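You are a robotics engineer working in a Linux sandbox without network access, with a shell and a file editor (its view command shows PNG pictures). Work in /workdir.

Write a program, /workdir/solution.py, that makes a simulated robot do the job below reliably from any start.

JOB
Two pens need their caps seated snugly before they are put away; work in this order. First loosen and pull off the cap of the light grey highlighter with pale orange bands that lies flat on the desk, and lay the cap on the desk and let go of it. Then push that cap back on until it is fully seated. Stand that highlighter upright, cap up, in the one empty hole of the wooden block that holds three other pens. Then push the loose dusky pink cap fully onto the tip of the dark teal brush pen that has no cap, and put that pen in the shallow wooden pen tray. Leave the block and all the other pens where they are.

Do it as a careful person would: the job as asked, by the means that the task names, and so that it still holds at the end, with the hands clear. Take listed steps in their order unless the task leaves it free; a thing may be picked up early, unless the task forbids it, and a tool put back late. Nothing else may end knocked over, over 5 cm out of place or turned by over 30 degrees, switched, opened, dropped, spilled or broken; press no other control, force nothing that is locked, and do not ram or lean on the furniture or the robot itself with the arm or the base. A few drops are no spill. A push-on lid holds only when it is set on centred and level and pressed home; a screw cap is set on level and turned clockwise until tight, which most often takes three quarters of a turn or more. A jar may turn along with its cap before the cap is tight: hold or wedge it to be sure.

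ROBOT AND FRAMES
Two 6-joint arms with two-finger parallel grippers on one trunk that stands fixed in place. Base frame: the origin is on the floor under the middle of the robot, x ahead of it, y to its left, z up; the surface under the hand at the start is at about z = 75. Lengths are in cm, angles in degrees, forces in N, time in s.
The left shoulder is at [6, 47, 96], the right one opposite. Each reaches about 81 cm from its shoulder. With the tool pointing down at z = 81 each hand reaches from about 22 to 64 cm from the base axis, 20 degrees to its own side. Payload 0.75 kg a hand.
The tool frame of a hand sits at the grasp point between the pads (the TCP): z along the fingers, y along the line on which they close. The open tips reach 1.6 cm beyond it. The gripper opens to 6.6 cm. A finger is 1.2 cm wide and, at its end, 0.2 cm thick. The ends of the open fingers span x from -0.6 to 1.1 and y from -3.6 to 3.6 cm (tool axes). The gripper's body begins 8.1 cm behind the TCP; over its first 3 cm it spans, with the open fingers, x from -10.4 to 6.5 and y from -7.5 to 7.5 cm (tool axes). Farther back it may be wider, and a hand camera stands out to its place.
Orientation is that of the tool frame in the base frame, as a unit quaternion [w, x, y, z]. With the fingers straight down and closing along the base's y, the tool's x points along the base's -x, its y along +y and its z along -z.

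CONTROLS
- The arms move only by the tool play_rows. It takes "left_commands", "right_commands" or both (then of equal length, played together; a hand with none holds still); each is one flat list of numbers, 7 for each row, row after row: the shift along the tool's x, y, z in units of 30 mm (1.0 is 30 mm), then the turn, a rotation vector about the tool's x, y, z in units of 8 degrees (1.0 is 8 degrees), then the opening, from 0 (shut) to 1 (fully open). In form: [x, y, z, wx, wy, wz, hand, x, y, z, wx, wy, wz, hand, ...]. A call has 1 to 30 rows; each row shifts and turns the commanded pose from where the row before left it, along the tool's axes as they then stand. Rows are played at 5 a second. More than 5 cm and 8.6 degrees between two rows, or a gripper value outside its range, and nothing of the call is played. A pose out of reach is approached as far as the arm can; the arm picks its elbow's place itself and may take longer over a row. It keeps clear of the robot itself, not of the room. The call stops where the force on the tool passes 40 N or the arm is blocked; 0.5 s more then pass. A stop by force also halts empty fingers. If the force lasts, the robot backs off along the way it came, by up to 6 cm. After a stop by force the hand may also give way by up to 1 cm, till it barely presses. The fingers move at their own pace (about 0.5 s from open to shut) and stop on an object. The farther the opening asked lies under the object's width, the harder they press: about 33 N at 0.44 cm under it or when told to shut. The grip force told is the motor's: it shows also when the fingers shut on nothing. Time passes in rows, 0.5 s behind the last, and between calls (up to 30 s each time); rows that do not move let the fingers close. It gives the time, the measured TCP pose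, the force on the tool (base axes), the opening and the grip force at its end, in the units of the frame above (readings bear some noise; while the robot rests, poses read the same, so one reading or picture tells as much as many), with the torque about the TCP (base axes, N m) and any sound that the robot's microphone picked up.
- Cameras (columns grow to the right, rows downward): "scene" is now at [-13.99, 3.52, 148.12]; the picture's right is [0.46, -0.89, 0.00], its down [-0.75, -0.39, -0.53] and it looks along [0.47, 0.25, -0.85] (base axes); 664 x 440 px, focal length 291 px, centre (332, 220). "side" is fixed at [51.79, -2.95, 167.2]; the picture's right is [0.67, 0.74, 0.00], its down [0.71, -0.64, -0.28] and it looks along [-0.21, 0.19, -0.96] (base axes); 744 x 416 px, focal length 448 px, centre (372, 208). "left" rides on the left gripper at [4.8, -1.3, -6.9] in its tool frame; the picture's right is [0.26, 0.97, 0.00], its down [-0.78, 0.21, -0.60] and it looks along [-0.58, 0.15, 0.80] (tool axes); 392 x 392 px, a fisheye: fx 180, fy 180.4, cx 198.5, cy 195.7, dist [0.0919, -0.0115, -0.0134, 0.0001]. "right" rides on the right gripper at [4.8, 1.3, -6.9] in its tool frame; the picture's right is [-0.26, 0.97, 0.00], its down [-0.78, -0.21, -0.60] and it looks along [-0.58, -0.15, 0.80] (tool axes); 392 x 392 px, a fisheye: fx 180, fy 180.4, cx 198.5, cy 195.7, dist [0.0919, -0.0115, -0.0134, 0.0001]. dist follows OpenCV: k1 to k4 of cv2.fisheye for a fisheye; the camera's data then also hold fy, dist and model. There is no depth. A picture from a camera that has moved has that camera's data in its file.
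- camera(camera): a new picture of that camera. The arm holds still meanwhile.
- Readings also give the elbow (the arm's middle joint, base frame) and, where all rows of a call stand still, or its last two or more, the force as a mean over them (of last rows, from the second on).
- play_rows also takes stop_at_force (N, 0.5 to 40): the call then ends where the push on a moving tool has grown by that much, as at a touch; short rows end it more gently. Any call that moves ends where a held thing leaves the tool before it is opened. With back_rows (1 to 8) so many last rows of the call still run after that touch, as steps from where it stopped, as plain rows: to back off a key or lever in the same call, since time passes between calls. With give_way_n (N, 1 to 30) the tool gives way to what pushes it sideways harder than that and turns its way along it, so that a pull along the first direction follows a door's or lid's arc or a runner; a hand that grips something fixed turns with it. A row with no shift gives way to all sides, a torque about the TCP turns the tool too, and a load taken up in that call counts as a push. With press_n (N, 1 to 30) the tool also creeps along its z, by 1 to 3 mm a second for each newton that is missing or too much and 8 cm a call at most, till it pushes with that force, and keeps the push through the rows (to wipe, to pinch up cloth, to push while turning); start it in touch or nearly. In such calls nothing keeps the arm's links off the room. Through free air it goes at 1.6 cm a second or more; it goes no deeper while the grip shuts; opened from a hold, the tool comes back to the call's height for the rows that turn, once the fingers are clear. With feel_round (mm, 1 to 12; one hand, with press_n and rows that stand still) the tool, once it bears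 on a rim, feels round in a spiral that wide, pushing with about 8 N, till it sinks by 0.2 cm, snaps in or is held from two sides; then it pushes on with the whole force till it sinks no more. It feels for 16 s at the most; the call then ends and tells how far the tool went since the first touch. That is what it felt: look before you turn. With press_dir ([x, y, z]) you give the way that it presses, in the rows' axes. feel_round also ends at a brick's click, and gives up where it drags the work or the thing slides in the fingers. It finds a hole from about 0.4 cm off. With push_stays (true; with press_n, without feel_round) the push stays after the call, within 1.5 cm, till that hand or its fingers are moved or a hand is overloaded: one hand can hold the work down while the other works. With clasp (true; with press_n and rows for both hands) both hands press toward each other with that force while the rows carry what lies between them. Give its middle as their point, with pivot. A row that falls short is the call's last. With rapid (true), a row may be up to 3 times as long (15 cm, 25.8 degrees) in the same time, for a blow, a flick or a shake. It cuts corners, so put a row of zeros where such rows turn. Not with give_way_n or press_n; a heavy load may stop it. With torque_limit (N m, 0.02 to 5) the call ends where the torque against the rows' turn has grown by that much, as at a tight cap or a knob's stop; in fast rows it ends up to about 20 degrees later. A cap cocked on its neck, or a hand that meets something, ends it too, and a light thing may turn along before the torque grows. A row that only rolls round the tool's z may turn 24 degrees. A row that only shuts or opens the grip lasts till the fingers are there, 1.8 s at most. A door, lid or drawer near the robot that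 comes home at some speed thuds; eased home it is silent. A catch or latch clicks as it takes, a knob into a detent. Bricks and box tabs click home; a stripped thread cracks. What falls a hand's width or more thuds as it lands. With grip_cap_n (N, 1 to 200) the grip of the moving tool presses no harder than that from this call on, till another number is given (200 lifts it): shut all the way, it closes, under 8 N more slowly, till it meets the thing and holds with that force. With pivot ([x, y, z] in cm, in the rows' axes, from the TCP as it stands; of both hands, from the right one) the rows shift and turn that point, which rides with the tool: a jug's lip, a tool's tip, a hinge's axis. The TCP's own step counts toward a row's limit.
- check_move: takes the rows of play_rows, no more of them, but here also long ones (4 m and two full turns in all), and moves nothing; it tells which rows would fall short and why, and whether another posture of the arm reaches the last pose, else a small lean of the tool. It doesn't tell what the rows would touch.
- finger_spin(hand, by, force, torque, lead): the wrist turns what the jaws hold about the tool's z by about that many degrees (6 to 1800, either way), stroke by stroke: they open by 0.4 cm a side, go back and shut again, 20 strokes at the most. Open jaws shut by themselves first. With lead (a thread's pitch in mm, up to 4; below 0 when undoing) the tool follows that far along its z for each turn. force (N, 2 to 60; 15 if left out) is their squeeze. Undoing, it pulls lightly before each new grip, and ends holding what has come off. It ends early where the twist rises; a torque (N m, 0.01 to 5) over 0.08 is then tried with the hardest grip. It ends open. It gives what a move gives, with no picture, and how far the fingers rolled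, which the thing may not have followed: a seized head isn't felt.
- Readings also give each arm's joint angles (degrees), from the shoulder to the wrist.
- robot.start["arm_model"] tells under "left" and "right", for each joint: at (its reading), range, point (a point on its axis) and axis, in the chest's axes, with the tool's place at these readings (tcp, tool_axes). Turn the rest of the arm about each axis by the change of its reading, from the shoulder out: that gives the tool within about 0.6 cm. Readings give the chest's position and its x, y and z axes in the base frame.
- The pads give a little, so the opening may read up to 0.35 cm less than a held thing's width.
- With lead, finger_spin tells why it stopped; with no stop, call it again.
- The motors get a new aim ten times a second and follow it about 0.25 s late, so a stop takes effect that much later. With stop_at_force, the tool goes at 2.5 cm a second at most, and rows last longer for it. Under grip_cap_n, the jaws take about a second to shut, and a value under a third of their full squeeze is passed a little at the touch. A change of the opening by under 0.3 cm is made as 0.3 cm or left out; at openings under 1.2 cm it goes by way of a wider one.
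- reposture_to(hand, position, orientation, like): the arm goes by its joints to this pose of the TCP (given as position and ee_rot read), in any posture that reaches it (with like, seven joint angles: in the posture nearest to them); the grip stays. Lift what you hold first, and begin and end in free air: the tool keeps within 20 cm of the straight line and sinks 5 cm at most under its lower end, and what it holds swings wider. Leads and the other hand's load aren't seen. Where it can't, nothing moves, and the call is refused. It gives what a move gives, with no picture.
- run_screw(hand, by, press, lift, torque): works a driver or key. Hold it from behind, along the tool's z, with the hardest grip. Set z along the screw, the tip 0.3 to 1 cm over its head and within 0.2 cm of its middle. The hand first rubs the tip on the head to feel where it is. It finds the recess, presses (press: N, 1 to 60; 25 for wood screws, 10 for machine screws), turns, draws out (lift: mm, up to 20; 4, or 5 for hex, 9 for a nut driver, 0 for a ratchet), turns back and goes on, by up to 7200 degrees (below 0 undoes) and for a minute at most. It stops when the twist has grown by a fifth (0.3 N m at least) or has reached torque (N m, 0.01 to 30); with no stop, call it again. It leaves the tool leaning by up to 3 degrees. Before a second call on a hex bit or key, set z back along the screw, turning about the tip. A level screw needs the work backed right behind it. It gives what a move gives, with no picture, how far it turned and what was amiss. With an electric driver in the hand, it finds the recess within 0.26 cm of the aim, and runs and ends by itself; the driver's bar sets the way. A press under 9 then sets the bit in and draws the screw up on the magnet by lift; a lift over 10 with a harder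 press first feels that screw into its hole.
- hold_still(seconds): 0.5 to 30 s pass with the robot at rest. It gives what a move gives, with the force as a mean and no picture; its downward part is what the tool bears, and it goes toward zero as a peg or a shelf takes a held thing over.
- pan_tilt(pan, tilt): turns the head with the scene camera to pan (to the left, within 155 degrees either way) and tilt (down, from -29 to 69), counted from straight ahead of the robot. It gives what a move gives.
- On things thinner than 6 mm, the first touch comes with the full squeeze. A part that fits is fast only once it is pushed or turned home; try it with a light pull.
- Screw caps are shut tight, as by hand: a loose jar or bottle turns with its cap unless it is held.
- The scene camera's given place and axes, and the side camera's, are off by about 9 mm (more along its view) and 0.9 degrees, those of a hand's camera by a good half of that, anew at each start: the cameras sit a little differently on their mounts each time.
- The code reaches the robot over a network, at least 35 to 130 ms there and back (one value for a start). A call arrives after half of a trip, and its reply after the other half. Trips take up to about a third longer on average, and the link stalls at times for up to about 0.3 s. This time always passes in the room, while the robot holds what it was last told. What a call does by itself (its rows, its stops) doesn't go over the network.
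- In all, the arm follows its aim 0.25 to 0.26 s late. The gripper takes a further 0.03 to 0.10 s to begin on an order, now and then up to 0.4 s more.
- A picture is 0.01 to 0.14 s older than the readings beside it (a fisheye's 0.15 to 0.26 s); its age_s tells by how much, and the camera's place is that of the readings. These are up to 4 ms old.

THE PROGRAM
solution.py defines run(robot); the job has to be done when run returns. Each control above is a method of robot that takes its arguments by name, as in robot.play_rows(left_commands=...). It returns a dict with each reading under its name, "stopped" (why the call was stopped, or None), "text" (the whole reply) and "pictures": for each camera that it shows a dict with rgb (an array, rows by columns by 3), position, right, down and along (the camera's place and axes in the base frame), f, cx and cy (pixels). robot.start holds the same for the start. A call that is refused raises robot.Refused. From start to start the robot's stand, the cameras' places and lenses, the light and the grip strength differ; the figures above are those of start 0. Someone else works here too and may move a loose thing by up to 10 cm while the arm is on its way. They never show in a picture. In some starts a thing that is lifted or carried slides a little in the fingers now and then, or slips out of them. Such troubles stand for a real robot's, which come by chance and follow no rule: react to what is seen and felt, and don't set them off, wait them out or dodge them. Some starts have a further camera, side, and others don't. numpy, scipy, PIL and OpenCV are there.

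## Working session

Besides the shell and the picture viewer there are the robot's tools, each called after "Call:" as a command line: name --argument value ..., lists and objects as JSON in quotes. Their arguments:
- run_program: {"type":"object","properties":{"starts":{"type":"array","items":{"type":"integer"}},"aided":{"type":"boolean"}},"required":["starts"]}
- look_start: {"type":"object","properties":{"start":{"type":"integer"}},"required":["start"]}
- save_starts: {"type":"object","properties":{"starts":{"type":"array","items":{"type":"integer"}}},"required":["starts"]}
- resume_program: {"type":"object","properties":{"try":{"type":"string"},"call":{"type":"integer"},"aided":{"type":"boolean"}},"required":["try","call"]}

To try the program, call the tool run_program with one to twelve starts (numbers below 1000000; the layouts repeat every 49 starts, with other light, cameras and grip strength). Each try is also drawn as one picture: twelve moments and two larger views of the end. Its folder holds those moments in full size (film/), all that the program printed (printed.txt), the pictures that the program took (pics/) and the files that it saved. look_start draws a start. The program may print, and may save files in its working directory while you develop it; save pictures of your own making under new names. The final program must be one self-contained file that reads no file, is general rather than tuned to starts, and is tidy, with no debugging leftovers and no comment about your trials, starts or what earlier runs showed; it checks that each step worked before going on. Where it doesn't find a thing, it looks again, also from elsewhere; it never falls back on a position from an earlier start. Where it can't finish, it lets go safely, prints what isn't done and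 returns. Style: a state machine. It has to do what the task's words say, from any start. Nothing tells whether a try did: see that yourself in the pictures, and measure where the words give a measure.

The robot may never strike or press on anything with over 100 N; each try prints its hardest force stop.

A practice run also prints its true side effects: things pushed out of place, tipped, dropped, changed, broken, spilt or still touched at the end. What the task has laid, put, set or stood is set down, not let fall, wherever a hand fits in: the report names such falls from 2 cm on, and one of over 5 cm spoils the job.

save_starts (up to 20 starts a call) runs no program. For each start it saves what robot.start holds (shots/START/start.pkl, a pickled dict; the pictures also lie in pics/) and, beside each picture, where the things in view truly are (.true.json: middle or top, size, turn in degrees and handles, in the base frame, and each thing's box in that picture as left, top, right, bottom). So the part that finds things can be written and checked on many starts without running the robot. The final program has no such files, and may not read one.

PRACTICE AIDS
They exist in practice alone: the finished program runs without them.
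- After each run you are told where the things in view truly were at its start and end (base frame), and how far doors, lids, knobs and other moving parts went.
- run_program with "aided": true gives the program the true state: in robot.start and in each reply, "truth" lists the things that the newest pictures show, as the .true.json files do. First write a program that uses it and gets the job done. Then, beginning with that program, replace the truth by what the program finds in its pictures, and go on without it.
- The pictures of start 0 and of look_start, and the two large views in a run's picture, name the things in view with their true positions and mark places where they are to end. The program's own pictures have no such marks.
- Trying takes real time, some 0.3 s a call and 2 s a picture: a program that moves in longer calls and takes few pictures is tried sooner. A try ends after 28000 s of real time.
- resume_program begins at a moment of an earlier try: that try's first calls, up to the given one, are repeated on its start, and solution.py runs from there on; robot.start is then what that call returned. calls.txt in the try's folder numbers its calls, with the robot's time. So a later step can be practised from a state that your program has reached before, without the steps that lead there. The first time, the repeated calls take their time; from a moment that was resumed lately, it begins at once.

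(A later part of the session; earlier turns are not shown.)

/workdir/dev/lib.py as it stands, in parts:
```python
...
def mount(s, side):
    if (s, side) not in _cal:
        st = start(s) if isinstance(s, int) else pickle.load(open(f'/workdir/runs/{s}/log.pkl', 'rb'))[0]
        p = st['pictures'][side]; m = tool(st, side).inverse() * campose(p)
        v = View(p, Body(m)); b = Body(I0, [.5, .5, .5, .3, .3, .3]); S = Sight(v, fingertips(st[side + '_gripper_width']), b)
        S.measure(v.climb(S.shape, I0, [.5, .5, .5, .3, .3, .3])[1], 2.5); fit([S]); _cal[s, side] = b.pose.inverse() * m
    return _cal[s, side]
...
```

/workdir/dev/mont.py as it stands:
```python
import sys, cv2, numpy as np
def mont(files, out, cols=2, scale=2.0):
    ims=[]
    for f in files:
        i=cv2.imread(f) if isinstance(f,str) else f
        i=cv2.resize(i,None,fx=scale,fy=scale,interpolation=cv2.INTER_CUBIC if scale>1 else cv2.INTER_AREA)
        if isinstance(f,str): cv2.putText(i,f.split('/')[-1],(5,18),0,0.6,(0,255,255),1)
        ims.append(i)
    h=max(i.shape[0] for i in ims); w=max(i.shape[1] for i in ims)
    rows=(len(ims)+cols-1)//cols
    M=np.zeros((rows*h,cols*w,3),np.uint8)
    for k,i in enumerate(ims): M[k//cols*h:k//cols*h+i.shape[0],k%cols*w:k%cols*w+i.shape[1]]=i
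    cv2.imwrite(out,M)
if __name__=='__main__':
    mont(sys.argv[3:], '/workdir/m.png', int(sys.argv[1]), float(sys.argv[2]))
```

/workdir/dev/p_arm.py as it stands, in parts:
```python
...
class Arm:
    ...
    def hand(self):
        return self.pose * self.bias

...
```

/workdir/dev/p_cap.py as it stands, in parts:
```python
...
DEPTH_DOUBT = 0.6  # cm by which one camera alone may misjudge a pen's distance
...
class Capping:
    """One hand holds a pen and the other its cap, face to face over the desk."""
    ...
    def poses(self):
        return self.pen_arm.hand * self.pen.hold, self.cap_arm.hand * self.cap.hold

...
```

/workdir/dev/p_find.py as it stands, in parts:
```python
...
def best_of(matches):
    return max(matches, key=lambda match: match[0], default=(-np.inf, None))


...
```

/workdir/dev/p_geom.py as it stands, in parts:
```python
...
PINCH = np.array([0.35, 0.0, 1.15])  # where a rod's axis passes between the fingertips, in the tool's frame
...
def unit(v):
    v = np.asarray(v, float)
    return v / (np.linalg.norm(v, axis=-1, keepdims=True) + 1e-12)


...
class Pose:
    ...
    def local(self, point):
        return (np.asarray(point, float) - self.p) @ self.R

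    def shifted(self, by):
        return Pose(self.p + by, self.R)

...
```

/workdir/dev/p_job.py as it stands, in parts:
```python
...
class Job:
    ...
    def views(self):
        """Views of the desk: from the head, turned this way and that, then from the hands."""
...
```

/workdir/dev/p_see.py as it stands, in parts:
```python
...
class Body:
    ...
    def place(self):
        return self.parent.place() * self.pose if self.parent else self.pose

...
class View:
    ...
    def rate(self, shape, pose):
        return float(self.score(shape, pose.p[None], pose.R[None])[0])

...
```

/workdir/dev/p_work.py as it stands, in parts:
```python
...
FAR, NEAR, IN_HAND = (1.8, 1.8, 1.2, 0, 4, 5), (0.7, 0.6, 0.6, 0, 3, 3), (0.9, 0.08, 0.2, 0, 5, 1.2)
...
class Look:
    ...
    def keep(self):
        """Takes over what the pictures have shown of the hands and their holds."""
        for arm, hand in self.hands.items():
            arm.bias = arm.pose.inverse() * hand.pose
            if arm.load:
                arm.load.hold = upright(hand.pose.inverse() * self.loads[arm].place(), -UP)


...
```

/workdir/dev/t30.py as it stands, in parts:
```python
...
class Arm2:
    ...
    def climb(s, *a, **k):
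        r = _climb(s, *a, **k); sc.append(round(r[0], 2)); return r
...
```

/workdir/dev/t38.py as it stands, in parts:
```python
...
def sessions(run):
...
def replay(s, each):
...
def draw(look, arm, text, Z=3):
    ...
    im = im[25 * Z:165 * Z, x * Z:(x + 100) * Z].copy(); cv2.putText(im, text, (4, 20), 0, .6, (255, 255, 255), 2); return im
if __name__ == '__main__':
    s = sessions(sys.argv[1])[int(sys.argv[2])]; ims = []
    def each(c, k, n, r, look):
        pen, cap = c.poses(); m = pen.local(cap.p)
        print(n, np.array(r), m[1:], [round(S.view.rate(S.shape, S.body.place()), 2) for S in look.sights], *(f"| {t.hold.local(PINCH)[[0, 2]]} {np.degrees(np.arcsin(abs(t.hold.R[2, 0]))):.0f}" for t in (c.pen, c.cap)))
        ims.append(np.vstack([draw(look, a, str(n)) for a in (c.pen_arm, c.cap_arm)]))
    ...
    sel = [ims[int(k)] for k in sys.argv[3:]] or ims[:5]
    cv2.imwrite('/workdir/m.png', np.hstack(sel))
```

```bash
cd /workdir/dev; cat dbg.py; cat p_see.py
```

```text
import pickle, time, traceback, functools, os
np.set_printoptions(precision=2, suppress=True, linewidth=200)
LOG = open('log.txt', 'w')
def say(*a):
    print(*a, file=LOG, flush=True)
class Spy:
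    def __init__(s, robot):
        s.r = robot; s.start = robot.start; s.Refused = robot.Refused; s.log = []; s.n = 0; s.last = robot.start; s.truth = {}
        s.upd(robot.start)
    def upd(s, rep):
        for t in rep.get('truth', []): s.truth[t['name']] = dict(t, call=s.n)
    def __getattr__(s, name):
        def call(**kw):
            rep = getattr(s.r, name)(**kw); s.n += 1
            if 'time' in rep: s.last = rep
            s.upd(rep)
            if rep.get('stopped') or 'heard' in rep.get('text', ''):
                say('  !!', s.n, name, rep.get('stopped'), [l for l in rep['text'].split('\n') if 'heard' in l])
            for l in rep.get('text', '').split('\n'):
                if 'out of reach' in l: say('  !! SHORT', s.n, l.replace('out of reach, approached as far as the arm can', '')[:230])
            return rep
        return call
SPY = None
TRUE = {'highlighter': 'apricot highlighter', "highlighter's cap": 'apricot highlighter cap', 'pink cap': 'rose pen cap', 'brush pen': 'rose brush pen'}
def tru(thing):
    t = SPY.truth.get(TRUE[thing.name])
    return '' if not t or t['call'] < SPY.n - 2 else f"true {t['centre']} y{t['yaw']} t{t['tilt']}"
def fp(p): return f"{p.p} hd {np.degrees(np.arctan2(p.R[1,0],p.R[0,0])):.1f} el {np.degrees(np.arcsin(np.clip(p.R[2,0],-1,1))):.1f}"
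def fhold(h):
    c = h.local(PINCH); return f"hold at {c[0]:.2f} y {c[1]:.2f} deep {c[2]:.2f} lean {np.degrees(np.arcsin(abs(h.R[2,0]))):.1f} yaw {np.degrees(np.arcsin(h.R[1,0])):.1f}"
def draw(view, sights, Z=2):
    im = cv2.resize(np.ascontiguousarray(view.rgb[..., ::-1].astype(np.uint8)), None, fx=Z, fy=Z, interpolation=cv2.INTER_CUBIC)
    for S in sights:
        if S.view is not view: continue
        px = S.outline(S.body.place())[1]
        for p, g in zip(px, np.sqrt(S.weights / S.shape.weight)):
            a = tuple(np.round(((p + .5) * Z - .5) * 16).clip(-1e5, 1e5).astype(int).tolist())
            cv2.circle(im, a, 18, (0, int(255 * min(1, 2 * g)), int(255 * min(1, 2 - 2 * g))), -1, cv2.LINE_AA, 4)
    return im
def dump(look, tag=''):
    os.makedirs('looks', exist_ok=True)
    for arm, v in look.views.items():
        im = draw(v, look.sights); cv2.putText(im, f'{SPY.n} {arm.side} {tag}', (4, 20), 0, .7, (255, 255, 255), 2)
        cv2.imwrite(f'look_{SPY.n:03d}_{arm.side[0]}.jpg', im, [1, 88])
def wrap(cls, name, after=None, before=None):
    f = getattr(cls, name)
    @functools.wraps(f)
    def g(self, *a, **k):
        if before: before(self, *a, **k)
        r = f(self, *a, **k)
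        if after: after(self, r, *a, **k)
        return r
    setattr(cls, name, g)
def _keep(look, r):
    dump(look)
    say(f'   look {SPY.n}', [round(S.view.rate(S.shape, S.body.place()), 2) for S in look.sights])
    for arm in look.hands:
        say(f'      {arm.side[0]} w {arm.width} bias', arm.bias.p, np.degrees(rotation_vector(arm.bias.R)), *((fhold(arm.load.hold), tru(arm.load)) if arm.load else ()))
wrap(Look, 'keep', _keep)
_see = Look.see
LAST = [0]; STATE_ = ['']
wrap(View, 'climb', lambda s, r, *a, **k: LAST.__setitem__(0, r[0]))
_match = Hands.match
def match(view, thing):
    r = _match(view, thing); say(f'   SEE {SPY.n} {STATE_[0]} - {thing.name.replace(" ", "_")} match {SURE} {r[0]:.2f}'); return r
Hands.match = staticmethod(match)
def see(self, arm, shape, body, slack, least=0.0, name=None):
    try:
        r = _see(self, arm, shape, body, slack, least, name); say(f'   SEE {SPY.n} {STATE_[0]} {arm.side[0]} {(name or "-").replace(" ", "_")} {"held" if body is self.loads.get(arm) else "seen"} {least} {LAST[0]:.2f}'); return r
    except Trouble:
        S = Sight(self.views[arm], shape, body); sc = S.view.climb(shape, body.place(), slack)[0]; S.measure(body.place(), 2); self.sights.append(S); dump(self, 'FAIL'); say('   see failed', SPY.n, arm.side, name, round(sc, 2)); raise
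Look.see = see
wrap(Rig, 'move', lambda s, r, goals, *a, **k: say(f'   move {SPY.n}', *(f"{arm.side[0]} err {arm.hand.point(PINCH) - g.point(PINCH)} {arm.hand.gap(g)[1]:.1f}deg at {arm.hand.point(PINCH)}" for arm, g in goals.items())))
wrap(Rig, 'travel', lambda s, r, arm, g, *o: say(f'   travel {SPY.n} {arm.side[0]} to', g.point(PINCH), 'err', arm.hand.point(PINCH) - g.point(PINCH), 'margin', round(arm.chain.margin(arm.q)), np.degrees(arm.q).round()))
wrap(Hands, 'recognise', lambda s, r, arm, t: say('  recognised', t.name, t.capped, fp(slid(t.pose, t.shape.centre[0])), tru(t)))
wrap(Hands, 'pinch', None, lambda s, t, pick: say('  pinch', t.name, pick.arm.side, round(pick.ease, 1), fhold(pick.hold), 'roll', pick.roll))
wrap(Hands, 'free_place', lambda s, r, *a, **k: say('  place', fp(r)))
wrap(Desk, 'find', lambda s, r, t, v, near=None: say('  find', t.name, r, r and fp(slid(t.pose, t.shape.centre[0])), r and round(v.rate(t.shape, t.pose), 2), tru(t)))
wrap(Desk, 'find_block', lambda s, r, v: say('  block', s.block.known and (fp(s.block.pose), s.hole, round(v.rate(s.block.shape, s.block.pose), 2))))
wrap(Desk, 'find_tray', lambda s, r, v: say('  tray', s.tray.known and (s.lane, fp(s.tray.pose), round(v.rate(s.tray.shape, s.tray.pose), 2))))
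wrap(Capping, 'plan', lambda s, r: say('  meeting', fp(r[0]), 'ups', r[0].R[:, 2], r[1].R[:, 2]))
def _obs(s, r, *a, **k):
    T = [SPY.truth.get(TRUE[t.name]) for t in (s.pen, s.cap)]
    say('  MISFIT', np.array(r), 'true gap', T[0] and T[1] and round(norm(np.subtract(T[0]['centre'], T[1]['centre'])) + s.pen.forms[False][0].centre[0] - s.cap.shape.centre[0], 2))
wrap(Capping, 'observe', _obs)
wrap(Standing, 'plan', lambda s, r, *a, **k: say('  behind', s.behind))
def _hole(s, look, arms, slack):
    say('  HOLE', s.desk.mouth(), s.arm.load and np.array(s.misfit()), tru(s.pen))
    if len(arms) == 1:
        home = s.pen_at(-HOLE_DEPTH); shows, pose = look.views[s.watcher].climb(s.pen.above_hole(HOLE_DEPTH), home, (0.3, 0.2, 0.2, 0, 2, 2))
        say('  stands', SPY.n, 'held' if s.arm.load else 'free', round(shows, 2), home.local(pose.p))
wrap(Standing, 'observe', _hole)
wrap(Laying, 'plan', lambda s, r: say('  lane', fp(r), np.array(s.leeway(r))))
wrap(Laying, 'check', lambda s, r: say('  inside', r, np.array(s.leeway(s.tray.inverse() * s.pen.pose)), tru(s.pen)))
wrap(Laying, 'observe', lambda s, look, far: say('  TRAY', SPY.n, far, fp(s.tray), round(look.sights[0].view.rate(s.desk.tray.shape, s.tray), 2)))
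wrap(Hands, 'lower', lambda s, r, arm, pose: say('  rests', arm.load.name, round(r, 2)))
REC = []
_play = Rig.play
def play(self, aims):
    before = {a: (a.q.copy(), a.aim.copy(), a.band(a.q)) for a in aims}
    try: _play(self, aims)
    finally:
        for a, p in aims.items(): REC.append(dict(n=SPY.n, side=a.side, q0=before[a][0], aim0=before[a][1], band=before[a][2], aims=np.array(p), q1=a.q.copy(), load=a.load and a.load.name, path=PATHS.get(a), t=SPY.last['time']))
        PATHS.clear()
Rig.play = play
PATHS = {}
wrap(Rig, 'follow', None, lambda s, paths, free=True: PATHS.update({a: (np.array(p), free) for a, p in paths.items()}))
def snapshot(job):
    robot = job.robot; job.robot = job.rig.robot = None
    try: pickle.dump(job.__dict__, open(f'state_{SPY.n:03d}.pkl', 'wb'))
    except Exception as e: say('no snapshot', e)
    job.robot = job.rig.robot = robot
for _n in list(Job.STEPS) + ['prepare', 'survey', 'clear', 'examine', 'recover', 'give_up']:
    wrap(Job, _n, None, (lambda n: lambda s: STATE_.__setitem__(0, n) or say(f'== {n} call {SPY.n} t {SPY.last["time"]} cpu {time.process_time():.0f}'))(_n))
_init = Trouble.__init__
def _trouble(self, *a):
    _init(self, *a); say('  TROUBLE', SPY.n, *a)
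Trouble.__init__ = _trouble
def run(robot):
    global SPY
    SPY = Spy(robot); job = Job(SPY); job.TRIES = int(DEV_TRIES)
    try: job.run()
    except Exception: say(traceback.format_exc()); print(traceback.format_exc()[-600:])
    pickle.dump(REC, open('rec.pkl', 'wb'))
    say('END', SPY.n, SPY.last['time'], job.todo)


# ---------------------------------------------------------------- seeing

def colour_features(rgb):
    """Logarithmic redness, blueness and brightness: their differences do not depend on the light."""
    r, g, b = np.moveaxis(np.log(np.asarray(rgb, np.float32) + 14), -1, 0)
    return np.stack([1.3 * (r - g), b - g, 0.13 * (r + g + b)], axis=-1)


def likeness(seen, expected):
    """From 0 to 1: whether a step in colour is of the expected kind and about as strong, or stronger."""
    size = (expected ** 2).sum(-1)
    along = (seen * expected).sum(-1) / size
    aside = (seen ** 2).sum(-1) - along ** 2 * size
    strength = np.clip(along, 0, 1)
    return np.maximum(1.15 * strength * (2 - strength) - 0.15, 0) * np.exp(-aside / (0.02 + 0.3 * size * strength))


class Body:
    """A pose that is to be estimated, in its parent's frame, and how far it may be off (cm and degrees)."""

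    def __init__(self, pose, slack=(0,) * 6, parent=None):
        self.prior, self.pose, self.parent = pose, pose, parent
        self.slack = np.maximum(np.r_[slack[:3], rad(slack[3:])], 1e-4)

    def place(self):
        return self.parent.place() * self.pose if self.parent else self.pose

    def line(self):
        return [self] + (self.parent.line() if self.parent else [])

    def offset(self):
        change = self.prior.inverse() * self.pose
        return np.r_[change.p, rotation_vector(change.R)]


class View:
    """One picture, with its lens and the body of its camera."""

    def __init__(self, picture, camera):
        self.camera, self.rgb = camera, picture["rgb"].astype(np.float32)
        self.focal = np.array([picture["f"], picture.get("fy", picture["f"])], np.float32)
        self.centre = np.array([picture["cx"], picture["cy"]], np.float32) - 0.5
        self.fisheye = picture.get("dist") if picture.get("model") == "fisheye" else None
        self.features = colour_features(cv2.GaussianBlur(self.rgb, (0, 0), 0.6))
        rows, columns = self.rgb.shape[:2]
        self.clear = np.zeros((rows, columns), np.float32)
        self.clear[2:-2, 2:-2] = 1
        if self.fisheye is not None:
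            self.clear *= np.hypot(*(np.mgrid[:rows, :columns] - self.centre[::-1, None, None])) < 0.53 * rows

    def project(self, points):
        """Pixels of points in the camera's frame."""
        flat, ahead = points[..., :2], points[..., 2:]
        if self.fisheye is None:
            return flat / np.maximum(ahead, 1e-3) * self.focal + self.centre
        off = np.sqrt((flat ** 2).sum(-1, keepdims=True)) + 1e-6
        angle = np.arctan2(off, ahead)
        square = np.minimum(angle * angle, 1.7)
        k1, k2, k3, k4 = self.fisheye
        bent = angle * (1 + square * (k1 + square * (k2 + square * (k3 + square * k4))))
        return flat * (bent / off) * self.focal + self.centre

    def pixels(self, points):
        return self.project(self.camera.place().local(points))

    @staticmethod
    def sample(image, pixels):
        """Values of an image at pixels that come as an array of three axes."""
        return cv2.remap(image, pixels.astype(np.float32), None, cv2.INTER_LINEAR)

    def hide(self, points):
        """Leaves out what lies behind the hull of some points."""
        hull = cv2.convexHull(np.round(np.clip(self.pixels(points), -2000, 2000)).astype(np.int32))
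        cv2.fillConvexPoly(self.clear, hull, 0)

    def trace(self, shape, places, turns):
        """A shape's edge points at many poses: in its own frame, as pixels, their outward normals, probe depths."""
        camera = self.camera.place()
        places, turns = camera.local(places).astype(np.float32), (camera.R.T @ turns).astype(np.float32)
        own, tangents = shape.edges(-np.einsum("ki,kij->kj", places, turns))
        points = own @ turns.transpose(0, 2, 1) + places[:, None]
        pixels = self.project(points)
        along = self.project(points + 0.05 * tangents @ turns.transpose(0, 2, 1)) - pixels
        along /= np.hypot(along[..., :1], along[..., 1:]) + 1e-6
        depths = shape.depth * self.focal[0] / np.linalg.norm(points, axis=-1)
        return own, pixels, along[..., ::-1] * np.float32([1, -1]), np.maximum(depths, 1.2 * shape.depth / 0.25)

    def agreement(self, shape, places, turns):
        """For many poses, how well each edge point shows, and whether it is in sight."""
        _, pixels, normals, depths = self.trace(shape, places, turns)
        inner, outer = pixels - normals * depths[..., None], pixels + normals * np.maximum(depths, 1.8)[..., None]
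        clear = self.sample(self.clear, inner) * self.sample(self.clear, outer)
        step = self.sample(self.features, inner) - self.sample(self.features, outer)
        return likeness(step, shape.contrast) * clear, clear

    def score(self, shape, places, turns):
        """For many poses, the share of a shape's outline that shows."""
        scores, worth = [], np.maximum(shape.weight, 0)
        for k in range(0, len(places), 1000):
            good, clear = self.agreement(shape, places[k:k + 1000], turns[k:k + 1000])
            scores.append(good @ shape.weight / (0.75 * clear @ worth + 0.25 * worth.sum()))
        return np.concatenate(scores)

    def rate(self, shape, pose):
        return float(self.score(shape, pose.p[None], pose.R[None])[0])

    def climb(self, shape, pose, slack, pull=0.012, seeds=2000):
        """The best match of a shape about a pose that may be off by some slack (cm and degrees): score, pose."""
        chance, slack = np.random.default_rng(0), Body(pose, slack).slack
        pivot = pose.point(shape.centre)

        def placed(offsets):
            turns = pose.R @ Rotation.from_rotvec(offsets[:, 3:]).as_matrix()
            return pivot + offsets[:, :3] @ pose.R.T - turns @ shape.centre, turns

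        def rated(offsets):
            return self.score(shape, *placed(offsets)) - pull * ((offsets / slack) ** 2).sum(1)

        best = np.vstack([np.zeros(6), chance.normal(size=(seeds, 6)) * slack])
        best = best[np.argsort(-rated(best))[:seeds // 80 + 4]]
        stride = np.minimum(slack, [1.5, 0.4, 0.6, 0.05, 0.08, 0.08])
        for size in np.geomspace(1.0, 0.08, 12):
            shape_of = (len(best), 14, 6)
            tried = best[:, None] + chance.normal(size=shape_of) * chance.uniform(size=shape_of) * stride * size
            tried[:, 0] = best
            scores = rated(tried.reshape(-1, 6)).reshape(len(best), -1)
            best, scores = tried[np.arange(len(best)), scores.argmax(1)], scores.max(1)
        places, turns = placed(best[[scores.argmax()]])
        return self.rate(shape, Pose(places[0], turns[0])), Pose(places[0], turns[0])


class Sight:
    """A shape, as it shows in a view."""

    def __init__(self, view, shape, body):
        self.view, self.shape, self.body = view, shape, body
        self.targets = self.normals = self.weights = None

    def outline(self, pose):
        own, *rest = (part[0] for part in self.view.trace(self.shape, pose.p[None], pose.R[None]))
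        return pose.point(own), *rest

    def measure(self, pose, reach):
        """Finds the shape's edges within so many pixels of where they would be at a pose."""
        view, (_, pixels, normals, depths) = self.view, self.outline(pose)
        offsets = np.arange(-reach, reach + 0.1, 0.5)
        line = pixels + normals * offsets[:, None, None]
        span = normals * np.clip(depths, 1.2, 2.5)[:, None]
        step = view.sample(view.features, line - span) - view.sample(view.features, line + span)
        clear = view.sample(view.clear, line - span) * view.sample(view.clear, line + span)
        good = likeness(step, self.shape.contrast) * clear
        best = np.argmax(good * np.exp(-0.5 * (offsets[:, None] / reach) ** 2), axis=0)
        fine = offsets[best, None] + np.arange(-2.0, 2.1, 0.5)
        profile = view.sample(view.rgb, pixels[:, None] + normals[:, None] * fine[..., None])
        fall = (np.diff(profile, axis=1) * (profile[:, -1:] - profile[:, :1])).sum(-1)
        fall = np.maximum(fall - 0.3 * fall.max(axis=1, keepdims=True), 0) + 1e-6
        found = (fall * (fine[:, 1:] - 0.25)).sum(1) / fall.sum(1)
        self.targets, self.normals = pixels + normals * found[:, None], normals
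        self.weights = good[best, np.arange(len(best))] ** 2 * self.shape.weight

    def linearised(self, bodies):
        """How far the outline misses its edges, and how that changes as the bodies move."""
        points, pixels = self.outline(self.body.place())[:2]
        nudged = self.view.pixels(points + 0.01 * np.eye(3)[:, None]) - self.view.pixels(points)
        slope = (nudged * self.normals).sum(-1).T / 0.01
        rows = np.zeros((len(points), len(bodies), 6))
        for sign, line in ((1, self.body.line()), (-1, self.view.camera.line())):
            for link in line:
                place = link.place()
                rows[:, bodies.index(link)] += sign * np.hstack(
                    [slope @ place.R, np.cross(points - place.p, slope) @ place.R])
        return rows.reshape(len(points), -1), ((self.targets - pixels) * self.normals).sum(1), self.weights


def fit(sights):
    """Moves the bodies until the outlines lie on the edges that were found for them."""
    bodies = list(dict.fromkeys(body for sight in sights for body in sight.body.line() + sight.view.camera.line()))
    stiffness = np.concatenate([body.slack for body in bodies]) ** -2.0
    for scales in ((50, 20, 6, 3, 2, 1.5), (2, 1), (1.5, 0.8), (1, 0.7)):
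        for scale in scales:
            J, errors, weights = (np.concatenate(part) for part in zip(*(sight.linearised(bodies) for sight in sights)))
            weights = weights / (1 + (errors / scale) ** 2) ** 2
            offsets = np.concatenate([body.offset() for body in bodies])
            step = np.linalg.solve(J.T @ (J * weights[:, None]) + np.diag(stiffness),
                                   J.T @ (weights * errors) - stiffness * offsets)
            for body, change in zip(bodies, step.reshape(-1, 6)):
                body.pose = body.pose * Pose(change[:3], rotation(change[3:]))
        for sight in sights:
            sight.measure(sight.body.place(), 2.0)
```

```bash
cd /workdir/dev; export OMP_NUM_THREADS=1; cat lib.py | head -30; python - <<'E'
import sys; sys.argv=['x']
from t38 import *
for i,s in enumerate(sessions('049_start6174')): print(i,s['pen_side'],s['pairs'][0],s['pairs'][-1],len(s['pairs']))
E
```

```text
import sys, os, pickle, json, glob, time
for f in os.environ.get('PARTS', 'p_geom p_arm p_see p_shape p_find p_work p_cap p_put p_job').split():
    exec(compile(open(f'/workdir/dev/{f}.py').read(), f + '.py', 'exec'))
np.set_printoptions(precision=2, suppress=True, linewidth=200)
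from mont import mont
def tool(rep, side):
    w, x, y, z = rep[side + '_ee_rot']; return Pose(rep[side + '_position'], Rotation.from_quat([x, y, z, w]).as_matrix())
def campose(p):
    return Pose(p['position'], Rotation.from_matrix(np.array([p['right'], p['down'], p['along']]).T).as_matrix())
def shots(folder):
    """(n, side, picture, last readings, truth)"""
    st, log = pickle.load(open(f'/workdir/runs/{folder}/log.pkl', 'rb'))
    last = st; out = [(0, c, p, st, {t['name']: t for t in st.get('truth', [])}) for c, p in st['pictures'].items()]
    for n, name, kw, rep in log:
        if 'left_position' in rep: last = rep
        for c, p in rep.get('pictures', {}).items(): out.append((n, c, p, last, {t['name']: t for t in rep.get('truth', [])}))
    return out
def start(s): return pickle.load(open(f'/workdir/shots/{s}/start.pkl', 'rb'))
def overlay(view, items, Z=3, reach=2.5, crop=None, text=''):
    im = cv2.resize(np.ascontiguousarray(view.rgb[..., ::-1].astype(np.uint8)), None, fx=Z, fy=Z, interpolation=cv2.INTER_CUBIC)
    cs, _ = cv2.findContours(cv2.resize((view.clear > .5).astype(np.uint8), None, fx=Z, fy=Z, interpolation=cv2.INTER_NEAREST), cv2.RETR_LIST, cv2.CHAIN_APPROX_NONE)
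    cv2.drawContours(im, cs, -1, (200, 120, 0), 1)
    allp = []
    for shape, pose in items:
        S = Sight(view, shape, Body(pose)); S.measure(pose, reach); px = S.outline(pose)[1]; allp.append(px)
        for p, t, g in zip(px, S.targets, np.sqrt(S.weights / shape.weight)):
            a = tuple(np.round(((p + .5) * Z - .5) * 16).clip(-1e5, 1e5).astype(int).tolist()); b = tuple(np.round(((t + .5) * Z - .5) * 16).clip(-1e5, 1e5).astype(int).tolist())
            if g > .25: cv2.line(im, a, b, (255, 0, 255), 1, cv2.LINE_AA, 4)
            cv2.circle(im, a, 20, (0, int(255 * min(1, 2 * g)), int(255 * min(1, 2 - 2 * g))), -1, cv2.LINE_AA, 4)
    if crop:
0 right (104, 105) (158, 159) 13
1 right (274, 275) (307, 308) 8
2 right (428, 429) (624, 625) 67
3 right (699, 700) (746, 747) 9
4 right (860, 861) (895, 896) 8
5 left (1049, 1050) (1086, 1087) 9
```

```bash
cd /workdir/dev; export OMP_NUM_THREADS=1; cat > t51.py <<'E'
import sys
from t38 import *
import t38, lib
G = lib.Capping.gauge.__globals__
def variant(slack, steps=(0, 0.6, 1.2, 1.8, 2.4), seeds=300, verbose=True):
    def gauge(self):
        look, cap = self.look(NEAR)[0], self.cap
        look.keep()
        thought, way = self.poses()[1], unit(self.cap_arm.mount.p - cap.hold.p)
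        view, ray = look.views[self.pen_arm], self.cap_arm.hand.R @ way
        found = [view.climb(self.mouth, thought.shifted(by * ray), slack, seeds=seeds) for by in steps]
        score, seen = best_of(found)
        deeper = (seen.p - thought.p) @ ray - DEPTH_DOUBT
        if verbose: print('   gauge', np.array([f[0] for f in found]), round(deeper + DEPTH_DOUBT, 2), thought.local(seen.p))
        self.gl = getattr(self, 'gl', []) + [(score, deeper + DEPTH_DOUBT)]
        if score > 0.45 and deeper > 0:
            cap.hold, cap.first_hold = cap.hold.shifted(deeper * way), cap.first_hold.shifted(deeper * way)
    return gauge
if __name__ == '__main__':
    s = sessions(sys.argv[1])[int(sys.argv[2])]; s['pairs'] = s['pairs'][:int(sys.argv[3])]
    Capping.gauge = variant(eval(sys.argv[4])); ims = []
    def each(c, k, n, r, look):
        pen, cap = c.poses(); m = pen.local(cap.p)
        print(n, np.array(r), m[1:], [round(S.view.rate(S.shape, S.body.place()), 2) for S in look.sights], *(f"| {t.hold.local(PINCH)[[0, 2]]} {np.degrees(np.arcsin(abs(t.hold.R[2, 0]))):.0f}" for t in (c.pen, c.cap)))
        ims.append(np.vstack([draw(look, a, str(n)) for a in (c.pen_arm, c.cap_arm)]))
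    replay(s, each)
    cv2.imwrite('/workdir/m.png', np.hstack(ims[:5]))
E
python t51.py 049_start6174 2 10 "(0.25,0.25,0.25,0,3,3)"; echo; python t51.py 049_start6174 2 10 "(0.6,0.25,0.25,0,3,3)"
```

```text
428 [5.62 2.74 5.79 0.  ] [ 2.22 -1.61] [0.59, 0.44, 0.48] | [-3.57  0.21] 25 | [1.73 0.1 ] 27
   gauge [0.34 0.51 0.5  0.3  0.28] 0.89 [-0.27  0.12  0.97]
433 [2.95 0.88 3.05 1.  ] [0.84 0.26] [0.62, 0.52, 0.56, 0.25] | [-3.58  0.25] 25 | [ 1.87 -0.43] 25
435 [2.69 0.63 3.47 0.  ] [0.58 0.25] [0.62, 0.55, 0.56, 0.19] | [-3.59  0.27] 25 | [ 1.87 -0.44] 26
   gauge [0.25 0.49 0.47 0.34 0.33] 0.84 [-0.36 -0.13  0.9 ]
440 [3.07 0.02 1.5  0.  ] [ 0.02 -0.01] [0.66, 0.47, 0.58, 0.0] | [-3.59  0.25] 25 | [ 1.85 -0.48] 26
   gauge [0.06 0.45 0.4  0.42 0.33] 1.16 [-0.3  -0.18  1.21]
442 [2.97 0.21 2.72 0.  ] [-0.21  0.03] [0.66, 0.53, 0.58, 0.0] | [-3.58  0.24] 25 | [ 1.86 -0.46] 27
   gauge [0.08 0.35 0.42 0.39 0.37] 1.35 [-0.19 -0.1   1.4 ]
447 [2.93 0.26 1.69 0.  ] [-0.25  0.08] [0.68, 0.51, 0.59, 0.0] | [-3.58  0.24] 25 | [ 1.86 -0.47] 26
   gauge [0.05 0.37 0.37 0.38 0.36] 1.83 [ 0.36 -0.33  1.76]
449 [2.91 0.26 1.66 0.  ] [-0.25  0.08] [0.68, 0.53, 0.59, 0.0] | [-3.58  0.23] 25 | [ 1.85 -0.48] 26
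   gauge [0.08 0.33 0.39 0.41 0.39] 1.79 [ 0.13 -0.18  1.79]
452 [3.02 0.3  0.66 0.  ] [-0.25  0.17] [0.67, 0.51, 0.59, 0.0] | [-3.58  0.25] 25 | [ 1.84 -0.53] 27
   gauge [0.09 0.36 0.37 0.43 0.41] 1.78 [ 0.09 -0.22  1.77]
454 [3.01 0.32 0.36 0.  ] [-0.27  0.18] [0.68, 0.52, 0.59] | [-3.58  0.24] 24 | [ 1.85 -0.48] 26
   gauge [0.04 0.32 0.39 0.39 0.32] 1.79 [ 0.33 -0.35  1.72]
457 [2.95 0.25 0.97 0.  ] [-0.24  0.06] [0.68, 0.48, 0.59, 0.0] | [-3.58  0.24] 24 | [ 1.85 -0.51] 26

428 [5.62 2.74 5.79 0.  ] [ 2.22 -1.61] [0.59, 0.44, 0.48] | [-3.57  0.21] 25 | [1.73 0.1 ] 27
   gauge [0.4  0.51 0.52 0.45 0.28] 0.78 [-0.43 -0.07  0.87]
433 [2.94 0.86 2.97 1.  ] [0.83 0.23] [0.62, 0.55, 0.57, 0.25] | [-3.58  0.25] 25 | [ 1.88 -0.37] 25
435 [2.79 0.75 3.65 0.  ] [0.73 0.18] [0.62, 0.57, 0.56, 0.18] | [-3.59  0.27] 25 | [ 1.88 -0.38] 25
   gauge [0.29 0.48 0.45 0.34 0.34] 0.83 [-0.44 -0.21  0.9 ]
440 [3.07 0.02 0.91 0.  ] [-0.02 -0.  ] [0.66, 0.52, 0.58, 0.0] | [-3.59  0.25] 25 | [ 1.88 -0.37] 27
   gauge [0.48 0.44 0.42 0.41 0.33] -0.05 [-2.09  0.17  0.35]
442 [2.98 0.25 2.33 0.  ] [-0.24  0.04] [0.66, 0.54, 0.58, 0.0] | [-3.58  0.24] 25 | [ 1.86 -0.42] 27
   gauge [0.58 0.28 0.4  0.4  0.37] -0.2 [-2.59  0.21  0.28]
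447 [2.93 0.3  1.53 0.  ] [-0.29  0.09] [0.68, 0.52, 0.59, 0.0] | [-3.58  0.23] 25 | [ 1.86 -0.41] 26
   gauge [0.6  0.6  0.42 0.4  0.34] -0.04 [-2.51  0.35  0.44]
449 [2.9  0.33 1.54 0.  ] [-0.31  0.1 ] [0.68, 0.55, 0.59, 0.0] | [-3.58  0.23] 25 | [ 1.86 -0.42] 27
   gauge [0.27 0.22 0.39 0.42 0.32] 1.77 [-0.02 -0.36  1.76]
452 [3.01 0.39 0.47 0.  ] [-0.33  0.2 ] [0.67, 0.52, 0.59, 0.0] | [-3.58  0.25] 25 | [ 1.85 -0.44] 27
   gauge [0.28 0.24 0.42 0.44 0.4 ] 1.78 [ 0.02 -0.31  1.77]
454 [3.01 0.37 0.39 0.  ] [-0.32  0.19] [0.68, 0.53, 0.59] | [-3.58  0.24] 24 | [ 1.86 -0.43] 26
   gauge [0.6  0.43 0.42 0.43 0.37] -0.07 [-2.61  0.09  0.41]
457 [2.92 0.38 0.79 0.  ] [-0.37  0.09] [0.68, 0.55, 0.59, 0.0] | [-3.58  0.24] 24 | [ 1.88 -0.37] 27
```

```bash
cd /workdir; cmp solution.py dev/final_v4.py && echo same; ls runs | sed 's/.*start//' | sed 's/[^0-9].*//' | sort -un | tr '\n' ' ' | head -c 1500; echo; python - <<'E'
import random
r=random.Random(4711); lay=list(range(49)); r.shuffle(lay)
s=[49*r.randrange(100,20000)+l for l in lay]
for k in range(0,48,12): print(s[k:k+12])
E
```

```text
same
0 1 2 3 4 5 6 7 8 9 10 11 12 13 14 15 16 17 18 19 20 21 22 23 24 25 26 27 28 29 30 31 32 33 34 35 36 37 38 39 40 41 42 43 44 45 46 47 48 52 53 54 55 56 57 58 59 60 61 62 63 64 65 103 255 777 1037 1111 1234 1480 2001 2002 2003 2468 3107 3579 4242 5550 6021 6174 7919 8128 9973 10007 12321 13377 15015 24816 27182 31337 40320 45678 48151 52345 65537 70007 86420 90210 98765 123456 142857 161803 204060 271828 299792 314159 333667 362880 414213 500004 524287 577215 606060 662607 693147 777777 812345 867530 918273 999983 
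[385508, 163429, 212787, 361237, 377712, 514671, 165381, 581613, 932941, 878288, 529138, 333002]
[428299, 591713, 314497, 852231, 558447, 892455, 342416, 507934, 814085, 965111, 491707, 937268]
[533231, 661750, 123170, 620454, 404031, 884184, 733106, 454183, 814782, 127950, 654922, 25808]
[425999, 83781, 410745, 72762, 166668, 343934, 814107, 790441, 260632, 948528, 521600, 102196]
```

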